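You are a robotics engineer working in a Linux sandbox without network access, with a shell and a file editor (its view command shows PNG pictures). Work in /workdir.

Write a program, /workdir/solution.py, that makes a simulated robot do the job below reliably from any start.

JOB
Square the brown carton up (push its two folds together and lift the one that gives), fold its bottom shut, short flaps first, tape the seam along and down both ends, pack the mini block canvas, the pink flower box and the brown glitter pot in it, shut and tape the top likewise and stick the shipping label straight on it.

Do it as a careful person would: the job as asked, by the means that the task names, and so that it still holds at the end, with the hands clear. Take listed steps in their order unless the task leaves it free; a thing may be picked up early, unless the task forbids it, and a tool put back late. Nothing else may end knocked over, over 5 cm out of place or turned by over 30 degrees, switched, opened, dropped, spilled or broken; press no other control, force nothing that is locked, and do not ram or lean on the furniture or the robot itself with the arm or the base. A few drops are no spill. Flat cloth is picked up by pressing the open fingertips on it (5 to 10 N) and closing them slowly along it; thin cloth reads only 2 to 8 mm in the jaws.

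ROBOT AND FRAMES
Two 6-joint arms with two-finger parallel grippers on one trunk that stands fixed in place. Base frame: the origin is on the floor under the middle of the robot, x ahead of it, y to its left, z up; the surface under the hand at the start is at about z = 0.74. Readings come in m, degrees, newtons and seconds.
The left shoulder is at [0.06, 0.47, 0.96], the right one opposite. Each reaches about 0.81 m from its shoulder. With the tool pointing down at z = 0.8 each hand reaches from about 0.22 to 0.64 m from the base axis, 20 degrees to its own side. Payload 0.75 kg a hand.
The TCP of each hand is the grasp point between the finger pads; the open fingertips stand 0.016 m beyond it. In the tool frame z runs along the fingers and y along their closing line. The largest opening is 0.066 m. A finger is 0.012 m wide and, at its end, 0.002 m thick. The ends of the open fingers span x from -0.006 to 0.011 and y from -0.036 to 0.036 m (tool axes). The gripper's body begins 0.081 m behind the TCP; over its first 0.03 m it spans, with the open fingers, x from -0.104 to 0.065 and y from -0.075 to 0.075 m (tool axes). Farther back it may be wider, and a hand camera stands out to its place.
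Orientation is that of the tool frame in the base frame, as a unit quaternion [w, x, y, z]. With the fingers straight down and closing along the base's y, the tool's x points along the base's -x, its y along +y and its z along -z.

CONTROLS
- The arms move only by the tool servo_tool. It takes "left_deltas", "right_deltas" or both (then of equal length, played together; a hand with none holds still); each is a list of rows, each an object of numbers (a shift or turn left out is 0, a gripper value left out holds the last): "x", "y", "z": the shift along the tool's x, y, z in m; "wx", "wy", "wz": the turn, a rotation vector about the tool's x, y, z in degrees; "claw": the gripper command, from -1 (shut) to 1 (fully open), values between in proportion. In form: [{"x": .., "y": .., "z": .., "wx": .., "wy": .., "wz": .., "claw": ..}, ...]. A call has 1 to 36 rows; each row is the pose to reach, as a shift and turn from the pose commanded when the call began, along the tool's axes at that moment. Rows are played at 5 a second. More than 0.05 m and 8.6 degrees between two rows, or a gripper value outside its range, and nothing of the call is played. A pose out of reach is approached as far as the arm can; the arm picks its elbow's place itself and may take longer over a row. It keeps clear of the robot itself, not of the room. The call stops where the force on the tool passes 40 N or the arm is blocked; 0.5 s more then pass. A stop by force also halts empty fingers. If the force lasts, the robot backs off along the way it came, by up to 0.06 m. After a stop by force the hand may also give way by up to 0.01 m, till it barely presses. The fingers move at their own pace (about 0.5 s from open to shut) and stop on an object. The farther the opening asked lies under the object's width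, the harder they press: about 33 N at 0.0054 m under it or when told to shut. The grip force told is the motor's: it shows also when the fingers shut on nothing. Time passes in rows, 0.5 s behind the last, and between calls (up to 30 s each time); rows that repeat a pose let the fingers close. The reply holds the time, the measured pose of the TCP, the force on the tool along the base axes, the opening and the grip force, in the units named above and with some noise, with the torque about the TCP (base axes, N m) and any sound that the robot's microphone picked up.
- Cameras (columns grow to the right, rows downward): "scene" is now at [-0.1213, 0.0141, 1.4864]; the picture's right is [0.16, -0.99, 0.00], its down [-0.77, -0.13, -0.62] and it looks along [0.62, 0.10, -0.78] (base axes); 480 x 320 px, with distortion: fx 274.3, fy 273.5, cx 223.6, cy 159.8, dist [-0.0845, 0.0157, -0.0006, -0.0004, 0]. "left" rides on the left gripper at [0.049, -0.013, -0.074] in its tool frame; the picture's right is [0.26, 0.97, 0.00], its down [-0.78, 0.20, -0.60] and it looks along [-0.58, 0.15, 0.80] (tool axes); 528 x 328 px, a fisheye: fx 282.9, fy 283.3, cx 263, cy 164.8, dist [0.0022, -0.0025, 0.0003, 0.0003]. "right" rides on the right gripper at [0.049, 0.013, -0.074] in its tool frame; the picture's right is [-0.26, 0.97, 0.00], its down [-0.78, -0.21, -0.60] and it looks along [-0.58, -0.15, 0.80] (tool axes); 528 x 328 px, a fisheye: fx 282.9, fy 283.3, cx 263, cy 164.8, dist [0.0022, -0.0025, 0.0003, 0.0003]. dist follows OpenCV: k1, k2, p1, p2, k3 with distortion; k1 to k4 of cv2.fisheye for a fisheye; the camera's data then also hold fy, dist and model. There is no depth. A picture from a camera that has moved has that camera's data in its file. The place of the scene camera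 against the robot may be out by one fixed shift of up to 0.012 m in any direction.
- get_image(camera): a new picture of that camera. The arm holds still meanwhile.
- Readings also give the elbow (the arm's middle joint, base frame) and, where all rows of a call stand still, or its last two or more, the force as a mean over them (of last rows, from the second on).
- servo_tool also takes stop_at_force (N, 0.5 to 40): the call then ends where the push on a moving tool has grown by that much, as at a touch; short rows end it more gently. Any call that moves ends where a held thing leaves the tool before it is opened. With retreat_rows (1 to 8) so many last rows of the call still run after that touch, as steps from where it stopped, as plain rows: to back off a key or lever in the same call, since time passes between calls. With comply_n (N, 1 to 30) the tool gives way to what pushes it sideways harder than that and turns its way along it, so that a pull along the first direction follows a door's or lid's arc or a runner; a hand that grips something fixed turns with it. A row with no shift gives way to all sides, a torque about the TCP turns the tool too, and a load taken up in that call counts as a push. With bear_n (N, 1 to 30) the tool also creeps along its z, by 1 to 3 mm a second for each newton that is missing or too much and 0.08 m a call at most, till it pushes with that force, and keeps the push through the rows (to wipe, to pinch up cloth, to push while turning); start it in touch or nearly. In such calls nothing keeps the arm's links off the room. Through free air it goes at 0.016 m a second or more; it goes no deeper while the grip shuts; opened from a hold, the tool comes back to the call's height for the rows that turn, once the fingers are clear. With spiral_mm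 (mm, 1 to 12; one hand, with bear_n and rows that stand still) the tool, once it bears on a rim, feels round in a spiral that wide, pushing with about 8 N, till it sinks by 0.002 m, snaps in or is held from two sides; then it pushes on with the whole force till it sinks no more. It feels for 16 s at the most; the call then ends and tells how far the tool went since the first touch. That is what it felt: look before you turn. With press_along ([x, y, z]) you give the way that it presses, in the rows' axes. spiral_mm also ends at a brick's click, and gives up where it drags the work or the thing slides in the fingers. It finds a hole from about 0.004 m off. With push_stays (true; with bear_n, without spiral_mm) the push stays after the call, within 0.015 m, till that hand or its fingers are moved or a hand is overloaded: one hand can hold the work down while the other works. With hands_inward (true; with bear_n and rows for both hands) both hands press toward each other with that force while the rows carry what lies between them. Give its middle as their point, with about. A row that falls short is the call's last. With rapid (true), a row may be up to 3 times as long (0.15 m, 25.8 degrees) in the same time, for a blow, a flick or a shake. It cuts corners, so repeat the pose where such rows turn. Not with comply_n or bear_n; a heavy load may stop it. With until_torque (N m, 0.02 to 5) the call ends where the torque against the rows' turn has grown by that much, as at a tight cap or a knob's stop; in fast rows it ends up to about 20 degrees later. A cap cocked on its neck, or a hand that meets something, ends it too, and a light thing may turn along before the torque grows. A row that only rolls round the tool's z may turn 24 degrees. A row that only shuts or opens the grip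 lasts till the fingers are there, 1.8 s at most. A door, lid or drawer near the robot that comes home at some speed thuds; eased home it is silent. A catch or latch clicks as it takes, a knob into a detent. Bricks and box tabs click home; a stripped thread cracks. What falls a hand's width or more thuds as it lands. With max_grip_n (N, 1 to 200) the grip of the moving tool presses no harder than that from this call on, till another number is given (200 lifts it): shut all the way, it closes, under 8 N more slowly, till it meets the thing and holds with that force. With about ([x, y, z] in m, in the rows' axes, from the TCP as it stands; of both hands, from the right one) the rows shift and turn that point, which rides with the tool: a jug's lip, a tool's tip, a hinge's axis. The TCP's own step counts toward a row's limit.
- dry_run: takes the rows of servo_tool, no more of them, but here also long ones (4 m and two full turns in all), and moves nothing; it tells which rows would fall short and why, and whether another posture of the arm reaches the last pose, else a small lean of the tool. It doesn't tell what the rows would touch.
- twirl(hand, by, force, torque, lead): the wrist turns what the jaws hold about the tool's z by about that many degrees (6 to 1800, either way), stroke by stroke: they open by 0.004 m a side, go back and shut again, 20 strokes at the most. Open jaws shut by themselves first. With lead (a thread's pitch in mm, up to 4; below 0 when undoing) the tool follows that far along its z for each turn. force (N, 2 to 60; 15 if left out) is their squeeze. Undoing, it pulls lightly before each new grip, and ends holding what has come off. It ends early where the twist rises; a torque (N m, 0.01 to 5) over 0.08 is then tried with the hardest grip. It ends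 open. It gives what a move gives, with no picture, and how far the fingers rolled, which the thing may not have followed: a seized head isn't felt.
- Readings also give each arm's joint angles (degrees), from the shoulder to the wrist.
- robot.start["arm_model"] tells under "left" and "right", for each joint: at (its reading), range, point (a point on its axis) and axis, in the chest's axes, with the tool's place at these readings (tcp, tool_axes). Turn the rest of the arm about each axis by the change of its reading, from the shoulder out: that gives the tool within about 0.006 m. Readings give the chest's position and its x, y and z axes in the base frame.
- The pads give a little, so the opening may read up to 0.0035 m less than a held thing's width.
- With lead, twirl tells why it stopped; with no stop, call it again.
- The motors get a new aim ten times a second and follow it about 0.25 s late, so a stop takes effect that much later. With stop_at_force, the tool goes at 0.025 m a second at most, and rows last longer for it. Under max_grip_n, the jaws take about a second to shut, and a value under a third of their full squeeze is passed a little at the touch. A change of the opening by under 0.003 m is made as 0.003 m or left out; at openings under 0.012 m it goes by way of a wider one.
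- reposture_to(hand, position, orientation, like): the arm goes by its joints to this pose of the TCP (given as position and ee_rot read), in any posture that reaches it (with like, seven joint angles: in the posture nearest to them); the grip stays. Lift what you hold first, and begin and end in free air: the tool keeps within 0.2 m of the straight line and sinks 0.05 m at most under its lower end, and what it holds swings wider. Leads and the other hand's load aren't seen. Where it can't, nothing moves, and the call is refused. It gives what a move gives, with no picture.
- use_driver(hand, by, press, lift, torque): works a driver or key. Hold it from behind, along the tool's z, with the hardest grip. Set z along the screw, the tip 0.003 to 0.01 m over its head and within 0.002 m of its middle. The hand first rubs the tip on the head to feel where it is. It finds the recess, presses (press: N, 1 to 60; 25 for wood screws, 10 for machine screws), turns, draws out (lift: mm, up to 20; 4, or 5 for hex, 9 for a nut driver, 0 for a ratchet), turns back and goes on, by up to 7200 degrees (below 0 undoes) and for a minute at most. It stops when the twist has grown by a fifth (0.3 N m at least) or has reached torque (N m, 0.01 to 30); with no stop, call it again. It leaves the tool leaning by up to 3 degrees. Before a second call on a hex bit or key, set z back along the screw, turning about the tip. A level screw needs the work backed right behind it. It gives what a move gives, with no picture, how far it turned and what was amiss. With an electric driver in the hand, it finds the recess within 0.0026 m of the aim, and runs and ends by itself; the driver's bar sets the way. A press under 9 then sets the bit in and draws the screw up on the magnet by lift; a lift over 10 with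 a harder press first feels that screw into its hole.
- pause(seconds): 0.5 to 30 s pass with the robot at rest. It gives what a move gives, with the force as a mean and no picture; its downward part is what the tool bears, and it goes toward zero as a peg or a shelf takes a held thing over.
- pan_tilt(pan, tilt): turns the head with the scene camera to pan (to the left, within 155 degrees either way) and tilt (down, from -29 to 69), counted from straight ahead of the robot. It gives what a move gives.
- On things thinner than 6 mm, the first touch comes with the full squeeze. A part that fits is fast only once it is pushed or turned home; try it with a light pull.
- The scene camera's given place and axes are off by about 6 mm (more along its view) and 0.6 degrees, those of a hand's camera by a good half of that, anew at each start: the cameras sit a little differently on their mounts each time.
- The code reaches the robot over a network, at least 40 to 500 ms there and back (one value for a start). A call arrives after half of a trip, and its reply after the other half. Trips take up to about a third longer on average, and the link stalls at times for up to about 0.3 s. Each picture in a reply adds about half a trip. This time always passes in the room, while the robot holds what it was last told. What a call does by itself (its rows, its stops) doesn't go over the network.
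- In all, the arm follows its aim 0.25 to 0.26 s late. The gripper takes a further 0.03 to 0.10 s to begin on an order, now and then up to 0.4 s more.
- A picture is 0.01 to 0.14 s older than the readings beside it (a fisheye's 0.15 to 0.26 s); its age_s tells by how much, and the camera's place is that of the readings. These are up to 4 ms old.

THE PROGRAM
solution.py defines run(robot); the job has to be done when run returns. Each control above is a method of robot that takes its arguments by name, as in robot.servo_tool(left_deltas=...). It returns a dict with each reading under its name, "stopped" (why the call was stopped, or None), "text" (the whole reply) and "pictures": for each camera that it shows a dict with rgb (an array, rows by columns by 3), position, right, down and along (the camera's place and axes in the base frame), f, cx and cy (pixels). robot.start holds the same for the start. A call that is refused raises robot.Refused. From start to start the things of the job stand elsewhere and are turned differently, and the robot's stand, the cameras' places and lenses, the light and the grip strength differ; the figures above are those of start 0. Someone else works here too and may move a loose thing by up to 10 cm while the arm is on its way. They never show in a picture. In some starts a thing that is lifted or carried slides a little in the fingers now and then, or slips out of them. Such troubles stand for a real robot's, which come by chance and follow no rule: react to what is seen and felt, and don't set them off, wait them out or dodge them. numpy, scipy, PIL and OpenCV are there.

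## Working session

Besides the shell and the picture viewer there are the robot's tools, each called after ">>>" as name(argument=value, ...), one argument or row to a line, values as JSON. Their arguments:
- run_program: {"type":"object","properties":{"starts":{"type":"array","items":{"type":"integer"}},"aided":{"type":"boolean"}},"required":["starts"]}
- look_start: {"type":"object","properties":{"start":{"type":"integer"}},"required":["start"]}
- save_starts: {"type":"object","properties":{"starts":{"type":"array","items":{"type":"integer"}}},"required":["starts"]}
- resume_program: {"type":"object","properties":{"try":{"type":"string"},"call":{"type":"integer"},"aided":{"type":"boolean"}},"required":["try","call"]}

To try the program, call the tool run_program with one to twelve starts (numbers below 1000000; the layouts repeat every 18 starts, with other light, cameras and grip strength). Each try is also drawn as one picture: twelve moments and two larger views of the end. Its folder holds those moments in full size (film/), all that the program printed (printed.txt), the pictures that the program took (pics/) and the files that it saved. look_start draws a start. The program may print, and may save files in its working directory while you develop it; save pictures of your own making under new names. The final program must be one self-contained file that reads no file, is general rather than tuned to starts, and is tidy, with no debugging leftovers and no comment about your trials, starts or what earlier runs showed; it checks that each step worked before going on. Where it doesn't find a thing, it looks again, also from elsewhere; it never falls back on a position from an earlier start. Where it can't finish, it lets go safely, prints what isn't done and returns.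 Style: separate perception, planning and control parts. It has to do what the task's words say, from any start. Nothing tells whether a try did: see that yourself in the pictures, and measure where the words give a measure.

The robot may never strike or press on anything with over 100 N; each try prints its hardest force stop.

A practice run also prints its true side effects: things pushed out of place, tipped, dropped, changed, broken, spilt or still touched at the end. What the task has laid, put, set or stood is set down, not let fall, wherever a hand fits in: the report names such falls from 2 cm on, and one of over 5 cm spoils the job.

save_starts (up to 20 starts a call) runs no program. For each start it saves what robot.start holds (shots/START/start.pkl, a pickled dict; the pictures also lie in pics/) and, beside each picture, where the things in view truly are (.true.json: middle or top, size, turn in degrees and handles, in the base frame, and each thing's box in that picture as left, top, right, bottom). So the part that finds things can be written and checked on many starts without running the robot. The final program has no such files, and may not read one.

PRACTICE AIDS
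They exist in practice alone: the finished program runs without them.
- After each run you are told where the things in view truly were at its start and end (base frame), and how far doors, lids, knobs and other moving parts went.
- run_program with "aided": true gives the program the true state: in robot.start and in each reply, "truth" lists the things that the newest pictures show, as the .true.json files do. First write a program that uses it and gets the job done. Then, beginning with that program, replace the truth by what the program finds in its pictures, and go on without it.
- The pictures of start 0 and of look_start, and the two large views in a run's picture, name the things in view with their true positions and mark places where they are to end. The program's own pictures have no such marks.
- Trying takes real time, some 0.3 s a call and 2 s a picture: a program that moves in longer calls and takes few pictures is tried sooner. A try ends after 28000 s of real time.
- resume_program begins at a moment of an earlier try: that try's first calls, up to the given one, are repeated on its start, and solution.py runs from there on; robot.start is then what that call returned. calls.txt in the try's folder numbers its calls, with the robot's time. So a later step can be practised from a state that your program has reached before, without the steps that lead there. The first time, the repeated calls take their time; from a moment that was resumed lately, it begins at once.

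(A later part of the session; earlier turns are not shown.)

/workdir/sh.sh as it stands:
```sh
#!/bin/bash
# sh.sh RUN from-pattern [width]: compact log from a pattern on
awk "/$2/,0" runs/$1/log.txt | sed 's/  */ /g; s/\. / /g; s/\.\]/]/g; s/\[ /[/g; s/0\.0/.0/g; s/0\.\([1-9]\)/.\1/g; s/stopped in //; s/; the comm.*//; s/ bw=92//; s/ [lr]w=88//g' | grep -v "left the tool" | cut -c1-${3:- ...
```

```bash
cd /workdir && cat tl.sh; ./sh.sh 109_start17 "turn_up" 130 | sed -n 1,95p
```

```text
#!/bin/bash
# compact tape log
for r in "$@"; do echo $r; ./sh.sh $r "== tape" 200 | grep -E "^ roll |^ tape \[|TP|^== tape" | awk '/^==/{print $2; next} /TP/{sub(/.*up/,"up"); sub(/ tilt.*/,""); buf=buf " TP " $0; next} /tape \[/{c++; sub(/ tape /,""); t=t $0; if(c%3==0) {print buf; print "     " t; buf="";t=""}; next} /\[-\.15 /{next} {sub(/.*-> \[/,""); sub(/\] \[[^]]*\]/,""); buf=buf "|" $0}' | sed 's/  */ /g;s/, rip/r/g;s/rip/r/g;s/snap/S/g;s/ |/|/g'; done
== turn_up_bottom t=156 n=85
 see n=86 carton [.398 -.187] 90 s.84 err[-5 3 -0] 0 tilt3 bw=102 lw=78 rw=78
 hug bottom suit1.0 1.0 [.385 -.185] 95 [6, 10] 2s
 see n=87 carton [.399 -.187] 90 s.84 err[-4 3 -0] -0 tilt3 bw=102 lw=78 rw=78
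 see n=92 carton [.399 -.187] 90 s.80 err[-4 3 0] -0 tilt3 bw=102 lw=78 rw=78
 recognised n=103 bottom [.386 -.184] 95 a90 err[-5 0 -1] 1 tilt0 bw=88 rw=92
== fold_short_flaps t=196 n=103
 see n=104 carton [.386 -.184] 95 s.88 err[-5 0 -1] 1 tilt0 bw=88 rw=92
 see n=105 carton [.386 -.184] 95 s.88 err[-5 0 -1] 1 tilt0 bw=88 rw=92
 see n=108 carton [.386 -.184] 95 s.81 err[-5 0 -1] 1 tilt0 bw=88 lw=92 rw=92
 see n=114 carton [.393 -.179] 96 s.80 err[-3 1 -1] -0 tilt0 lBf=59
 see n=115 carton [.393 -.179] 96 s.80 err[-3 1 -1] 0 tilt0 lBf=59
 see n=118 carton [.393 -.179] 96 s.80 err[-2 1 -1] -0 tilt0 lBf=59
 see n=124 carton [.402 -.181] 95 s.86 err[-1 -0 -1] -1 tilt0 lBf=59 rBf=47
 see n=126 carton [.402 -.181] 95 s.88 err[-1 -0 -1] -1 tilt0 lBf=59 rBf=47
 see n=128 carton [.402 -.181] 95 s.84 err[-1 0 -1] -1 tilt0 lBf=59 rBf=47
 see n=134 carton [.411 -.257] 93 s.77 err[-2 -0 -1] -2 tilt0 lBf=57 rBf=76
 see n=136 carton [.41 -.258] 95 s.80 err[-2 -1 -1] -0 tilt0 lBf=57 rBf=76
 see n=144 carton [.412 -.25 ] 93 s.86 err[-1 -1 -1] -0 tilt0 bw=93 lBf=118 rBf=76 rw=87
TROUBLE n=145 t=276 a short flap does not stay folded
 recovered n=145
 see n=146 carton [.411 -.25 ] 93 s.87 err[-2 -1 -1] -0 tilt0 bw=93 lBf=118 rBf=76 rw=87
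 see n=147 carton [.412 -.25 ] 93 s.87 err[-1 -1 -1] -0 tilt0 bw=93 lBf=118 rBf=76 rw=87
 hug bottom suit1.0 1.0 [.385 -.185] 98 [6, 10] 2s
 see n=148 carton [.412 -.25 ] 93 s.87 err[-1 -1 -1] -0 tilt0 bw=93 lBf=118 rBf=76 rw=87
 see n=151 carton [.411 -.25 ] 94 s.83 err[-1 -1 -1] -1 tilt0 bw=93 lBf=118 lw=87 rBf=76 rw=87
 recognised n=162 bottom [.386 -.185] 98 a90 err[-1 0 -1] -1 tilt0 lBf=96 rBf=76
 see n=163 carton [.386 -.185] 98 s.88 err[-1 0 -1] -1 tilt0 lBf=96 rBf=76
 see n=165 carton [.386 -.186] 98 s.84 err[-1 -0 -1] -1 tilt0 lBf=96 rBf=76
 see n=173 carton [.387 -.191] 97 s.86 err[-1 0 -1] -1 tilt0 lBf=96 rBf=97
== fold_long_flaps t=329 n=174
 see n=175 carton [.387 -.191] 97 s.86 err[-1 0 -1] -1 tilt0 lBf=96 rBf=97
 see n=176 carton [.387 -.191] 97 s.86 err[-1 0 -1] -1 tilt0 lBf=96 rBf=97
 hug bottom suit.8 1.0 [.382 -.197] 113 [6, 10] 2s
 see n=177 carton [.387 -.191] 97 s.86 err[-1 0 -1] -1 tilt0 lBf=96 rBf=97
 see n=180 carton [.387 -.191] 97 s.83 err[-1 1 -1] -1 tilt0 lBf=96 rBf=97
 recognised n=192 bottom [.38 -.199] 115 a90 err[-3 -1 -1] 1 tilt0 lBf=96 rBf=94
 see n=193 carton [.38 -.199] 114 s.83 err[-3 -1 -1] 0 tilt0 lBf=96 rBf=94
 see n=196 carton [.382 -.2 ] 115 s.70 err[-1 -2 -1] 1 tilt0 lBf=96 rBf=94
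 see n=206 carton [.4 -.183] 112 s.84 err[-6 -1 -1] 1 tilt0 bBf=47 fBf=52 lBf=96 rBf=94
 sure .48 bBf=47 fBf=52 lBf=96 rBf=94
== tape t=399 n=207
 see n=208 carton [.4 -.183] 112 s.83 err[-6 -1 -1] 1 tilt0 bBf=47 fBf=52 lBf=96 rBf=94
 see n=209 carton [.4 -.183] 112 s.83 err[-6 -1 -1] 1 tilt0 bBf=47 fBf=52 lBf=96 rBf=94
 see n=211 carton [.405 -.182] 109 s.76 err[-1 1 -1] -1 tilt0 bBf=47 fBf=52 lBf=96 rBf=94
 see n=215 pe gun [.459 -.512] 10 s.65
 see n=217 pe gun* [.457 -.511] 10 s.68 err[-7 -0 0] 0
 gun slip [4 -0 -0] 0 true lean 0 [8 -2 1]
 see n=224 carton [.403 -.182] 110 s.70 err[-1 1 -1] -1 tilt0 bBf=90 fBf=90 lBf=96
 roll [-.15 -.053 76 ] -> [-148 3 -50] [-1 -0 0] 
 gun slip [6 -0 -0] 0 true lean 0 [5 -2 -3]
 roll [-.15 -.053 76 ] -> [-150 -1 -52] [11 6 -2] 
 roll [-.126 -.054 76 ] -> [-129 -4 -55] [-6 -8 -7] 
 roll [-.126 -.054 76 6 ] -> [-114 -1 -54] [-4 -9 -6] 
 roll [-.122 -.053 76 6 ] -> [-111 -1 -53] [-5 -13 -8] 
 roll [-.119 -.042 76 6 1.5 ] -> [-103 1 -41] [4 -4 -12] 
 roll [-.118 -.03 76 6 1.5 ] -> [-99 2 -29] [4 -3 -13] rip
 roll [-.118 -.018 76 6 1.5 ] -> [-99 2 -16] [5 -3 -11] rip
 TP box [405 -183 876] yaw11.5 up[-0 0] roller [-121 4 -15] tilt72 |d|95 
 roll [-.062 .012 68 2 -7 ] -> [-61 -4 11] [-4 -9 1] rip, rip
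 roll [.085 .012 50 2 -6 ] -> [93 -3 6] [-3 -16 -3] rip, rip, rip, rip rip
 gun slip [5 0 4] 3 true lean 1 [6 2 -4]
 roll [.138 .01 40 1 ] -> [144 -4 8] [-2 -24 -10] rip
TROUBLE n=245 t=471 the right hand does not reach [.31 .08 1.04]
 gun slip [9 -0 1] 3 true lean -0 [12 -1 1]
 see n=258 pe gun [.453 -.515] 8 s.65 err[-4 -1 0] -1
 recovered n=258
 see n=259 carton [.403 -.183] 110 s.86 err[-2 -1 -1] -0 tilt0 bBf=90 fBf=90 lBf=96
 see n=260 carton [.403 -.183] 110 s.86 err[-2 -1 -1] -1 tilt0 bBf=90 fBf=90 lBf=96
 hug bottom suit.8 1.0 [.382 -.197] 113 [6, 10] 2s
 see n=261 carton [.403 -.183] 110 s.86 err[-2 -1 -1] -1 tilt0 bBf=90 fBf=90 lBf=96
 see n=265 carton [.403 -.183] 110 s.82 err[-2 -0 -1] -1 tilt0 bBf=90 fBf=90 lBf=96
 recognised n=277 bottom [.38 -.2 ] 115 a90 err[-3 -2 -1] 1 tilt0 bBf=90 fBf=90 lBf=96
 see n=278 carton [.38 -.2 ] 115 s.88 err[-3 -2 -1] 1 tilt0 bBf=90 fBf=90 lBf=96
 see n=280 carton [.38 -.201] 115 s.80 err[-3 -2 -1] 1 tilt0 bBf=90 fBf=90 lBf=96
 see n=284 pe gun [.453 -.515] 8 s.64
 see n=286 pe gun* [.451 -.514] 9 s.68 err[-6 0 0] -0
 gun slip [3 0 1] 3 true lean 1 [7 -1 -0]
 see n=293 carton [.382 -.198] 114 s.68 err[-1 0 -1] -0 tilt0 bBf=90 fBf=90 lBf=96
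 roll [-.15 -.053 76 ] -> [-146 -1 -48] [-1 1 1] 
 gun slip [12 -0 -0] 3 true lean 1 [12 -2 -4]
 roll [-.15 -.053 76 ] -> [-147 -3 -52] [4 -1 -11] 
 roll [-.126 -.054 76 ] -> [-128 -3 -52] [-6 -7 -8] 
 roll [-.126 -.054 76 6 ] -> [-112 -1 -52] [-7 -11 -9] 
 roll [-.12 -.053 76 6 ] -> [-108 0 -50] [-4 -12 -9] 
 roll [-.118 -.042 76 6 1.5 ] -> [-103 2 -39] [7 -5 -12] 
 roll [-.118 -.03 76 6 1.5 ] -> [-100 3 -27] [5 -3 -13] rip
 roll [-.118 -.018 76 6 1.5 ] -> [-98 5 -15] [3 -4 -12] rip
 TP box [383 -199 876] yaw113.9 up[-0 0] roller [-122 7 -14] tilt72 |d|96 
 roll [-.062 .012 68 2 -7 ] -> [-59 -4 13] [-2 -8 0] rip, rip
 roll [.085 .012 50 2 -6 ] -> [96 -4 9] [0 -10 -0] rip, rip, rip, rip rip
 gun slip [11 -0 3] 3 true lean 0 [15 2 -5]
 roll [.138 .01 40 1 ] -> [144 -5 8] [-1 -20 -9] rip
 roll [.126 -.017 26 -6 0 .006] -> [111 0 -12] [-3 -19 -6] 
 TP box [382 -200 876] yaw113.8 up[-0 0] roller [132 5 -43] tilt36 |d|95 
```

```bash
cd /workdir && ./tl.sh 109_start17 109_start8 109_start1 109_start11; cat src/bot.py
```

```text
109_start17
tape
|-129 -4 -55|-114 -1 -54|-111 -1 -53|-103 1 -41|-99 2 -29 r|-99 2 -16 r TP up[-0 0] roller [-121 4 -15]|-61 -4 11 rr|93 -3 6 rrrr r|144 -4 8 r|-128 -3 -52|-112 -1 -52|-108 0 -50|-103 2 -39|-100 3 -27 r|-98 5 -15 r TP up[-0 0] roller [-122 7 -14]|-59 -4 13 rr|96 -4 9 rrrr r|144 -5 8 r|111 0 -12 TP up[-0 0] roller [132 5 -43]|101 2 -14|98 1 -26|97 -0 -33|97 -1 -44 TP up[-0 0] roller [133 -4 -90]|133 -5 -40|101 4 -6 TP up[-0 0] roller [135 -1 -52]|96 2 -14 Sr|96 0 -22|96 1 -31|96 1 -41 TP up[-0 0] roller [133 -4 -88]|92 2 -33|91 1 -29|91 3 -26|88 4 -22 S|-119 -1 61 
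 [69 64 63 63 63 62 63 62 62 62 63][27 25 7 1 1 23 34 35 32 0 0 0][90 88 85 68 68 14 0 0 0 -1 0 -1]
|-128 -22 -53|-116 -20 -53 r|-113 -19 -52|-108 -17 -39 r|-105 -16 -28|-104 -15 -16 r TP up[-0 0] roller [-119 -0 -15]|-62 -23 13 rr|92 -23 8 Srrr r|141 -25 8 r|111 -20 -12 TP up[0 0] roller [131 -11 -37]|103 -22 -15|96 -20 -25|96 -21 -34|95 -21 -43 TP up[0 0] roller [133 -25 -84]|132 -25 -41|99 -16 -6 TP up[0 0] roller [136 -18 -47]|93 -17 -15 Sr|93 -18 -23|93 -19 -33|93 -19 -42 TP up[0 0] roller [135 -22 -85]|89 -15 -34 S|-121 -18 60 
 [69 65 64 65 64 63 63 63 63 63 63][25 17 0 0 1 15 31 32 30 -1 -1 0][88 89 91 65 65 64 62 61 42 -1 -1 1]
109_start8
tape
|-137 -16 -50|-116 -15 -52 r|-115 -12 -50|-110 -11 -39 r|-108 -11 -27|-108 -10 -14 r TP up[-0 0] roller [-122 7 -12]|-60 -16 14 rrr|90 -16 10 rrr|144 -19 9 S|114 -14 -11 TP up[-0 0] roller [130 -12 -30]|108 -16 -14 r|103 -15 -23|98 -15 -35|98 -16 -44 TP up[-0 0] roller [131 -26 -79]|133 -20 -43|101 -11 -5 TP up[-0 0] roller [136 -21 -42]|96 -11 -15|96 -13 -24|96 -12 -32|96 -13 -43 TP up[-0 -0] roller [132 -25 -80]|91 -10 -35 S|-119 -16 60 
 [69 66 66 66 65 66 66 65 24 -2 -1][36 27 53 40 37 4 0 -1 0 -2 0 0][85 88 66 67 69 71 69 72 69 0 -1 -1]
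|-137 -6 -51|-119 -1 -51 r|-117 -1 -51|-111 2 -40 r|-106 2 -26|-102 1 -14 r TP up[-0 0] roller [-122 5 -11]|-59 -5 13 rr|93 -5 10 rrrr r|143 -8 9 r|113 -1 -12 TP up[-0 0] roller [132 -4 -31]|101 -1 -14|98 -1 -26 Sr|98 -3 -34|97 -3 -42 TP up[-0 -0] roller [132 -17 -80]|134 -6 -40|101 2 -6 TP up[-0 0] roller [136 -13 -44]|96 -1 -15|96 -2 -23|96 -2 -32|96 -2 -43 TP up[-0 0] roller [134 -17 -82]|91 1 -36 S|-120 -3 61 
 [69 66 66 64 64 61 67 64 65 63 65][24 25 39 34 33 30 32 27 21 0 -2 -1][84 82 64 69 70 68 69 68 66 -1 -2 0]
tape2
|-137 -7 -52|-114 -5 -52 r|-112 -5 -52|-109 -5 -41 r|-102 -3 -29|-102 -3 -17 r TP up[0 0] roller [-121 -2 -11]|-59 -7 10 rr|93 -8 9 rr|143 -8 9 S|110 -4 -12 r TP up[0 0] roller [132 -8 -30]|100 -5 -15 r|98 -5 -26|96 -6 -34|96 -7 -43 TP up[0 0] roller [133 -24 -77]|132 -8 -41|97 -1 -7 TP up[0 0] roller [135 -18 -43]|95 -3 -16|95 -4 -25|95 -3 -35|95 -3 -44 TP up[0 0] roller [134 -24 -79]|89 -2 -37 S|-121 -5 59 
 [67 64 64 63 65 65 65 24 -2 0 -1][61 49 35 32 31 30 33 29 25 24 26 24][82 74 53 52 50 47 42 42 42 35 34 33]
|-136 -4 -53|-115 -3 -53 r|-111 -3 -53|-106 -0 -43|-101 -0 -30 r|-101 1 -17 r TP up[-0 0] roller [-122 2 -13]|-59 -4 11 rr|94 -4 7 rrrr r|145 -6 6 r|111 1 -11 TP up[-0 0] roller [130 -5 -31]|102 2 -15|96 0 -27 Sr, Sr|96 -1 -36|95 -1 -46 r TP up[-0 0] roller [132 -18 -86]|90 2 -38 S|-119 -2 59 
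 [67 64 64 65 65 66 65 66 64 64 65][62 60 56 35 34 34 35 33 27 27 26 26][83 84 55 51 49 46 46 44 41 35 34 32]
109_start1
tape
|-128 2 -50|-121 5 -50 r|-117 4 -49|-117 7 -37 r|-117 7 -25|-117 7 -14 r TP up[-0 -0] roller [-121 12 -12]|-56 -0 11 rr|93 0 10 rrrr r|144 -1 12 r|126 2 -14 r TP up[-0 -0] roller [130 3 -22]|124 1 -17 r|123 2 -27|122 2 -36 r|122 1 -45 TP up[-0 -0] roller [130 2 -57]|114 3 -40|113 3 -39 S|-118 2 62 
 [65 66 66 66 66 66 65 66 65 65 67][78 73 62 40 38 37 37 38 36 4 -1 -1][73 74 50 49 48 54 52 50 5 0 -1 1]
tape2
|-129 -7 -52|-121 -7 -53 r|-120 -6 -52|-118 -5 -41 r|-116 -3 -28|-116 -2 -15 r TP up[0 -0] roller [-121 -0 -13]|-56 -8 10 rr|92 -6 9 rrrr r|143 -8 9 r|124 -6 -13 r TP up[0 -0] roller [130 -3 -16]|121 -6 -18|120 -5 -26 r|120 -6 -36|119 -6 -46 r TP up[0 -0] roller [131 -6 -54]|112 -2 -41|110 -4 -39 S|-120 -5 60 
 [64 67 65 65 65 65 64 65 65 65 65][62 60 41 33 33 29 30 29 29 27 26 25][70 67 43 41 41 39 37 39 34 34 32 30]
109_start11
tape
|-125 -4 -52|-113 0 -51|-109 0 -51|-104 3 -37|-102 4 -25 r|-101 5 -13 r TP up[-0 0] roller [-121 7 -13]|-52 -3 11 rr|97 -6 5 rrrr r|145 -4 10|118 0 -13 r TP up[-0 -0] roller [132 -7 -31]|115 -1 -16|109 0 -24 r|105 -1 -34|100 -2 -45 TP up[-0 0] roller [136 -27 -78]|136 -4 -44|102 3 -7 TP up[-0 -0] roller [136 -21 -39]|98 -0 -16|98 -0 -24|98 -0 -33|97 -1 -44 TP up[-0 0] roller [136 -27 -79]|94 1 -38 S|-119 -2 62 
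 [67 63 63 62 63 61 61 62 63 61 62][68 64 63 34 33 31 27 27 28 -2 -1 -1][78 78 59 52 46 0 -1 -1 -1 0 0 -1]
tape2
|-127 -5 -54|-113 -2 -53|-106 -3 -53|-101 -0 -41|-100 0 -28 r|-99 2 -17 r TP up[-0 -0] roller [-121 5 -11]|-52 -4 8 rr|99 -7 2 rrrr r|144 -5 9|118 -0 -12 r TP up[0 0] roller [132 -6 -23]|115 -2 -15 r|111 -3 -26 r|111 -2 -36|110 -2 -45 Sr TP up[0 0] roller [132 -7 -62]|106 -0 -39 Sr|-120 -3 60 S
 [64 62 62 63 61 61 60 60 60 62 62][58 55 50 30 28 29 27 29 29 25 24 24][69 68 49 44 45 36 -1 0 0 -1 1 13]
# ======================================================================================
# Control
# ======================================================================================

# Stops that a move may go on after: words in their reason, and how often.
SPRINGING, STRAINING = ("left the tool", 12), ("passed its limit|blocked", 2)


class Bot:
    """Moves the hands through true poses in the base frame, making up for the give, sag and friction of the joints."""
    GIVE = vec(0.8, 0.29, 0.3, 1.0, 1.3, 5.4)  # degrees for each N m
    SAG = vec(0, 0.156, 0.12, 0.6, 0.45, 0)
    FRICTION = vec(0.17, 0.08, 0.33, 0.15, 0.17, 0.12)  # degrees
    LOADED_FRICTION = vec(0, 0.1, 0, 0, 0, 0)
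    LEAD = 5.8  # degrees that a command may lie beyond its joint, well short of where the arm counts as blocked

    def __init__(self, robot):
        self.robot = robot
        self.now = dict(robot.start)
        self.plain = {hand: Arm(hand) for hand in HANDS}  # the arms as the robot takes them to be
        self.arms = dict(self.plain)
        self.heard = ""
        self.command, self.goal, self.slide, self.push, self.burden = {}, {}, {}, {}, {}
        for hand in HANDS:
            self.bear(hand)
            self.resync(hand)

    def bear(self, hand, weight=0.0, centre=ZERO, contact=ZERO):
        """Tells what the hand holds: its weight, its centre and the point that pushes (tool axes)."""
        self.burden[hand] = weight, centre, contact

    def readings(self, hand):
        """The joint readings, made finer by the reading of the tool's pose."""
        near = vec(*self.now[hand + "_joint angles"])[[0, 1, 3, 4, 5, 6]]
        w, x, y, z = self.now[hand + "_ee_rot"]
        q = self.plain[hand].ik(vec(*self.now[hand + "_position"]), Rotation.from_quat([x, y, z, w]).as_matrix(), near)
        return q if np.abs(q - near).max() < 0.5 else near

    def where(self, hand):
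        return Pose(*self.arms[hand].fk(self.readings(hand) + self.arms[hand].offset))

    def posture(self, hand):
        """The true joint angles that the arm aims at."""
        return self.goal[hand] + self.arms[hand].offset

    def aim(self, hand):
        return Pose(*self.arms[hand].fk(self.posture(hand)), None, self.push[hand])

    def gap(self, hand):
        return self.now[hand + "_finger_gap"]

    def listen(self):
        """What was heard since the last time of asking."""
        heard, self.heard = self.heard, ""
        return heard

    def resync(self, hand):
        """Works out the commanded joint angles from the readings and the load on the motors."""
        arm, q = self.arms[hand], self.readings(hand)
        _, _, points, axes = arm.chain(q)
        load = np.r_[np.cross(axes, points[3] - points)[:3] @ self.now[hand + "_ft_force"],
                     axes[3:] @ self.now[hand + "_ft_torque"]]
        self.command[hand] = q - self.GIVE * load - self.SAG * arm.weight(q)
        self.goal[hand], self.slide[hand], self.push[hand] = q, np.zeros(6), ZERO

    def commands(self, hand, rows):
        """For each row: the joint command, its goal, the way that the joints slide and the push."""
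        arm, last, slide, out = self.arms[hand], self.goal[hand], self.slide[hand], []
        held, centre, contact = self.burden[hand]
        for q, _, push in rows:
            q = q - arm.offset
            p, R, points, axes = arm.chain(q)
            effort = np.cross(axes, p + R @ contact - points) @ push
            effort *= self.LEAD / max(self.LEAD, np.abs(self.GIVE * effort).max())
            effort += np.cross(axes, p + R @ centre - points) @ Z * held
            weight = arm.weight(q)
            slide, last = np.clip(slide + (q - last) / 0.2, -1, 1), q
            friction = slide * (self.FRICTION + self.LOADED_FRICTION * abs(weight))
            out.append((q - self.SAG * weight + self.GIVE * effort + friction, q, slide, push))
        return out

    def call(self, name, **arguments):
        try:
            reply = getattr(self.robot, name)(**arguments)
        except self.robot.Refused as refusal:
            raise Trouble(f"the robot refused {name}: {refusal}") from refusal
        self.heard += "".join(line for line in reply["text"].splitlines() if line.startswith("heard"))
        self.now.update(reply)

    def picture(self, camera):
        self.call("get_image", camera=camera)
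        return View(self.now["pictures"][camera], self.readings(camera) if camera in HANDS else None)

    @staticmethod
    def delta(origin, pose, gap):
        values = np.r_[origin[1].T @ (pose[0] - origin[0]), np.degrees(rotvec(origin[1].T @ pose[1]))]
        row = dict(zip(("x", "y", "z", "wx", "wy", "wz"), map(float, values)))
        return row if gap is None else dict(row, claw=float(np.clip(2 * gap / OPEN - 1, -1, 1)))

    def play(self, rows, despite=("", 0), **options):
        """rows: for each hand a list of (true joint angles, gap, push). Returns why it stopped, or None."""
        commands = {hand: self.commands(hand, r) for hand, r in rows.items()}
        poses = {hand: [self.plain[hand].fk(c[0]) for c in commands[hand]] for hand in rows}
        total, i, escapes = max(map(len, rows.values())), 0, 0
        while i < total:
            origin = {hand: self.plain[hand].fk(self.command[hand]) for hand in rows}
            deltas, served, j = {hand: [] for hand in rows}, [], i
            while j < total and len(served) < 30:
                if j > i and any(angle_between(origin[hand][1], poses[hand][j][1]) > 115 for hand in rows):
                    break
                legs = {hand: (poses[hand][j - 1] if j > i else origin[hand], poses[hand][j]) for hand in rows}
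                n = max(pieces(a, b, 0.049, 8.4) for a, b in legs.values())
                for hand, (a, b) in legs.items():
                    deltas[hand] += [self.delta(origin[hand], between(a, b, (k + 1) / n), rows[hand][j][1]) for k in range(n)]
                served += [j] * n
                j += 1
            self.call("servo_tool", **{hand + "_deltas": d for hand, d in deltas.items()}, **options)
            why = self.now["stopped"] or ("a row fell short" if "out of reach" in self.now["text"] else None)
            if why:
                self.restart(rows)
                escape = re.search(rf"row (\d+).*({despite[0]})", why)
                if not escape or escapes == despite[1]:
                    return why
                i, escapes = min(served[int(escape[1]) - 1] + 1, total - 1), escapes + 1
                continue
            for hand in rows:
                self.command[hand], self.goal[hand], self.slide[hand], self.push[hand] = commands[hand][j - 1]
            i = j
        return None

    def restart(self, moving):
        """A stop makes both arms go slack; one that was only pressing on something presses again."""
        pressing = {hand: [(self.posture(hand), None, self.push[hand])] * 3 for hand in HANDS
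                    if hand not in moving and self.push[hand].any()}
        for hand in HANDS if self.now["stopped"] else moving:
            self.resync(hand)
        if pressing:
            self.play(pressing)

    def move(self, step=0.027, turn=6.0, hold=0, despite=("", 0), **ways):
        """ways: for each hand a pose or a list of poses, joined by straight lines; the hands keep in step."""
        ways = {hand: [self.aim(hand)] + (way if isinstance(way, list) else [way]) for hand, way in ways.items()}
        rows = {hand: [] for hand in ways}
        last = {hand: self.posture(hand) for hand in ways}
        for k in range(1, max(map(len, ways.values()))):
            n = max(max(pieces(w[k - 1], w[k], step, turn), math.ceil(np.linalg.norm(w[k].push - w[k - 1].push) / 3))
                    for w in ways.values())
            t, dt = 0.0, 1 / n
            while t < 1 - 1e-6:
                u = min(t + dt, 1.0)
                q = {hand: self.arms[hand].ik(*between(w[k - 1], w[k], u), last[hand]) for hand, w in ways.items()}
                if max(np.abs(q[hand] - last[hand]).max() for hand in ways) > 10 and dt > 0.1 / n:
                    dt /= 2
                    continue
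                for hand, w in ways.items():
                    if self.arms[hand].margin(q[hand]) < min(-2, self.arms[hand].margin(last[hand]) - 0.1):
                        raise Trouble(f"the {hand} hand does not reach {np.round(w[k].p, 2)}")
                    rows[hand].append((q[hand], w[k].gap, w[k - 1].push * (1 - u) + w[k].push * u))
                last, t, dt = q, u, min(2 * dt, 1 / n)
        return self.play({hand: r + r[-1:] * hold for hand, r in rows.items()}, despite)

    def shift(self, hand, *offsets, **pace):
        return self.move(**{hand: [shifted(self.aim(hand), by) for by in offsets]}, **pace)

    def grip(self, hand, gap, rows=3, force=200):
        return self.play({hand: [(self.posture(hand), gap, self.push[hand])] * rows}, STRAINING, max_grip_n=force)

    def travel(self, hand, stops, gap, pace=1.0, hold=2):
        """Goes by the joints through the given postures."""
        stops = [self.posture(hand)] + list(stops)
        rows = []
        for start, end in zip(stops, stops[1:]):
            line = joint_line(start, end)
            poses = [self.arms[hand].fk(q) for q in line]
            cost = [max(0.01, np.linalg.norm(b[0] - a[0]) / 0.04, np.abs(dq).max() / 8, angle_between(a[1], b[1]) / 7.5)
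                    for a, b, dq in zip(poses, poses[1:], np.diff(line, axis=0))]
            spent = np.r_[0, np.cumsum(cost)] / pace
            for mark in np.linspace(0, spent[-1], math.ceil(spent[-1]) + 1)[1:]:
                rows.append((vec(*(np.interp(mark, spent, angles) for angles in line.T)), gap, ZERO))
        why = self.play({hand: rows + rows[-1:] * hold})
        miss = self.readings(hand) - self.goal[hand]
        if not why and np.abs(miss).max() < 3:  # in free air a miss shows that the command is not quite the one reckoned
            self.command[hand] = self.command[hand] + 0.3 * miss
        return why

    def swing_to(self, hand, q):
        """Has the robot itself take the arm to a posture, for where rows cannot lead it."""
        read = q - self.arms[hand].offset
        p, R = self.plain[hand].fk(read)
        x, y, z, w = Rotation.from_matrix(R).as_quat()
        self.call("reposture_to", hand=hand, position=p.tolist(), orientation=[w, x, y, z],
                  like=np.insert(read, 2, 0).tolist())
        self.resync(hand)
```

```bash
cd /workdir && ./sh.sh 109_start8 "== tape" 150 | sed -n 1,32p; grep -n "class Gun" -A52 src/things.py
```

```text
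== tape t=526 n=244
 see n=245 carton [.403 -.181] 111 s.82 err[-6 -4 -1] 0 tilt0 bBf=47 fBf=53 lBf=97 rBf=97
 see n=246 carton [.403 -.181] 110 s.83 err[-6 -4 -1] 0 tilt0 bBf=47 fBf=53 lBf=97 rBf=97
 hug bottom suit.8 1.0 [.382 -.197] 113 [6, 10] 2s
 see n=247 carton [.402 -.181] 111 s.83 err[-6 -4 -1] 0 tilt0 bBf=47 fBf=53 lBf=97 rBf=97
 see n=251 carton [.402 -.179] 111 s.77 err[-6 -2 -1] 1 tilt0 bBf=47 fBf=53 lBf=97 rBf=97
 recognised n=263 bottom [.38 -.199] 114 a90 err[-5 -4 -1] 1 tilt0 bBf=47 bw=91 fBf=53 lBf=97 rBf=97 rw=89
 see n=264 carton [.38 -.199] 114 s.83 err[-5 -4 -1] 1 tilt0 bBf=47 bw=91 fBf=53 lBf=97 rBf=97 rw=89
 see n=266 carton [.38 -.199] 114 s.74 err[-5 -4 -1] 0 tilt0 bBf=47 bw=91 fBf=53 lBf=97 lw=89 rBf=97 rw=89
 see n=270 pe gun [.472 -.478] 7 s.67
 see n=272 pe gun* [.464 -.481] 6 s.56 err[-14 -6 0] -1
 gun slip [10 -0 0] 0 true lean 0 [16 5 1]
 gun slip [11 -0 1] 0 true lean -0 [15 4 0]
 see n=287 pe gun [.461 -.48 ] 6 s.67
 see n=289 pe gun* [.453 -.483] 5 s.56 err[-14 -6 0] -1
 gun slip [8 0 1] 0 true lean 1 [15 5 -0]
 see n=296 carton [.379 -.199] 113 s.67 err[-3 -3 -1] 0 tilt0 bBf=91 bw=91 fBf=91 lBf=97 lw=89 rw=89
 roll [-.15 -.053 76 ] -> [-148 4 -47] [-1 -0 3] 
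 gun slip [9 -0 1] 0 true lean 5 [5 -7 -11]
 roll [-.15 -.053 76 ] -> [-147 -14 -50] [10 6 -4] 
 roll [-.126 -.054 76 ] -> [-137 -16 -50] [-2 -7 -5] 
 roll [-.126 -.054 76 6 ] -> [-116 -15 -52] [-3 -7 -4] rip
 roll [-.124 -.053 76 6 ] -> [-115 -12 -50] [1 -6 -3] 
 roll [-.123 -.042 76 6 1.5 ] -> [-110 -11 -39] [5 -3 -12] rip
 roll [-.118 -.03 76 6 1.5 ] -> [-108 -11 -27] [5 -5 -11] 
 roll [-.118 -.018 76 6 1.5 ] -> [-108 -10 -14] [6 -3 -12] rip
 TP box [383 -196 876] yaw113.7 up[-0 0] roller [-122 7 -12] tilt71 |d|95 
 roll [-.062 .012 68 2 -7 ] -> [-60 -16 14] [-1 -7 2] rip, rip, rip
 roll [.085 .012 50 2 -6 ] -> [90 -16 10] [1 -12 -0] rip, rip, rip
 gun slip [11 -0 1] 18 true lean 1 [5 -5 -4]
 roll [.138 .01 40 1 ] -> [144 -19 9] [1 -19 -8] snap
 roll [.126 -.017 26 -6 0 .006] -> [114 -14 -11] [-1 -18 -5] 
196:class Gun(namedtuple("Gun", "p R")):
197-    """The tape gun by its middle. Its x axis runs from the handle to the roller; z is up when it lies on the table."""
198-    LYING = TABLE + 0.029
199-    HANDLE = Block.spanning((-0.151, -0.029, -0.0145), (-0.023, -0.0078, 0.0135))
200-    HUB, ROLL = disc(vec(0.0365, 0.008, 0.0245), 0.038), cylinder(0.036, 0.007, 0.053, -0.025, 0.025)
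201-    ROLLER, GRIP, CENTRE = vec(0.14, -0.051, 0), vec(-0.04, -0.0184, -0.0085), vec(0.03, -0.005, 0)
202-    BLOCKS = (HANDLE, Block.spanning((-0.017, -0.025, -0.029), (0.089, 0.039, 0.026)),
203-              Block.spanning((0.004, -0.046, -0.029), (0.068, 0.06, 0.026)),
204-              Block.spanning((0.07, -0.064, -0.029), (0.153, -0.015, 0.026)))
205-    WEIGHT = 4.0
206-    LEAN = 35  # of the fingers on its handle, so that the handle's tail rests against the hand's camera
207-    colour = "red"
208-
209-    @classmethod
210-    def lying(cls, p, yaw):
211-        return cls(at_height(p, cls.LYING), rot(Z, yaw))
212-
213-    @property
214-    def yaw(self):
215-        return bearing(self.R[:, 0])
216-
217-    def at(self, points):
218-        return self.p + points @ self.R.T
219-
220-    def nudged(self, x):
221-        return Gun(self.p + vec(x[0], x[1], 0), rot(Z, x[2]) @ self.R)
222-
223-    @classmethod
224-    def held(cls, slide=0.0, droop=0.0, turn=0.0):
225-        """In the frame of the hand that holds it, after it has slid forwards, sunk with its nose and turned."""
226-        R = tool(0, cls.LEAN + droop).T @ rot(Z, turn)
227-        return cls(R @ (X * slide - cls.GRIP), R)
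228-
229-    def placed(self, p, R):
230-        return Gun(p + R @ self.p, R @ self.R)
231-
232-    def solids(self):
233-        """Its red parts."""
234-        return [self.at(corners(self.HANDLE)), self.at(self.HUB)]
235-
236-    def blocks(self):
237-        return [block.placed(self.p, self.R) for block in self.BLOCKS]
238-
239-
240-class Label(Placed):
241-    """The shipping label by its middle; its length runs along yaw, away from the end that stands off its feeder."""
242-    HALF, FED = vec(0.057, 0.038, 0), TABLE + 0.075
243-    colour = "white"
244-
245-    def nudged(self, x):
246-        return Label(*super().nudged(x))
247-
248-    def solids(self):
```

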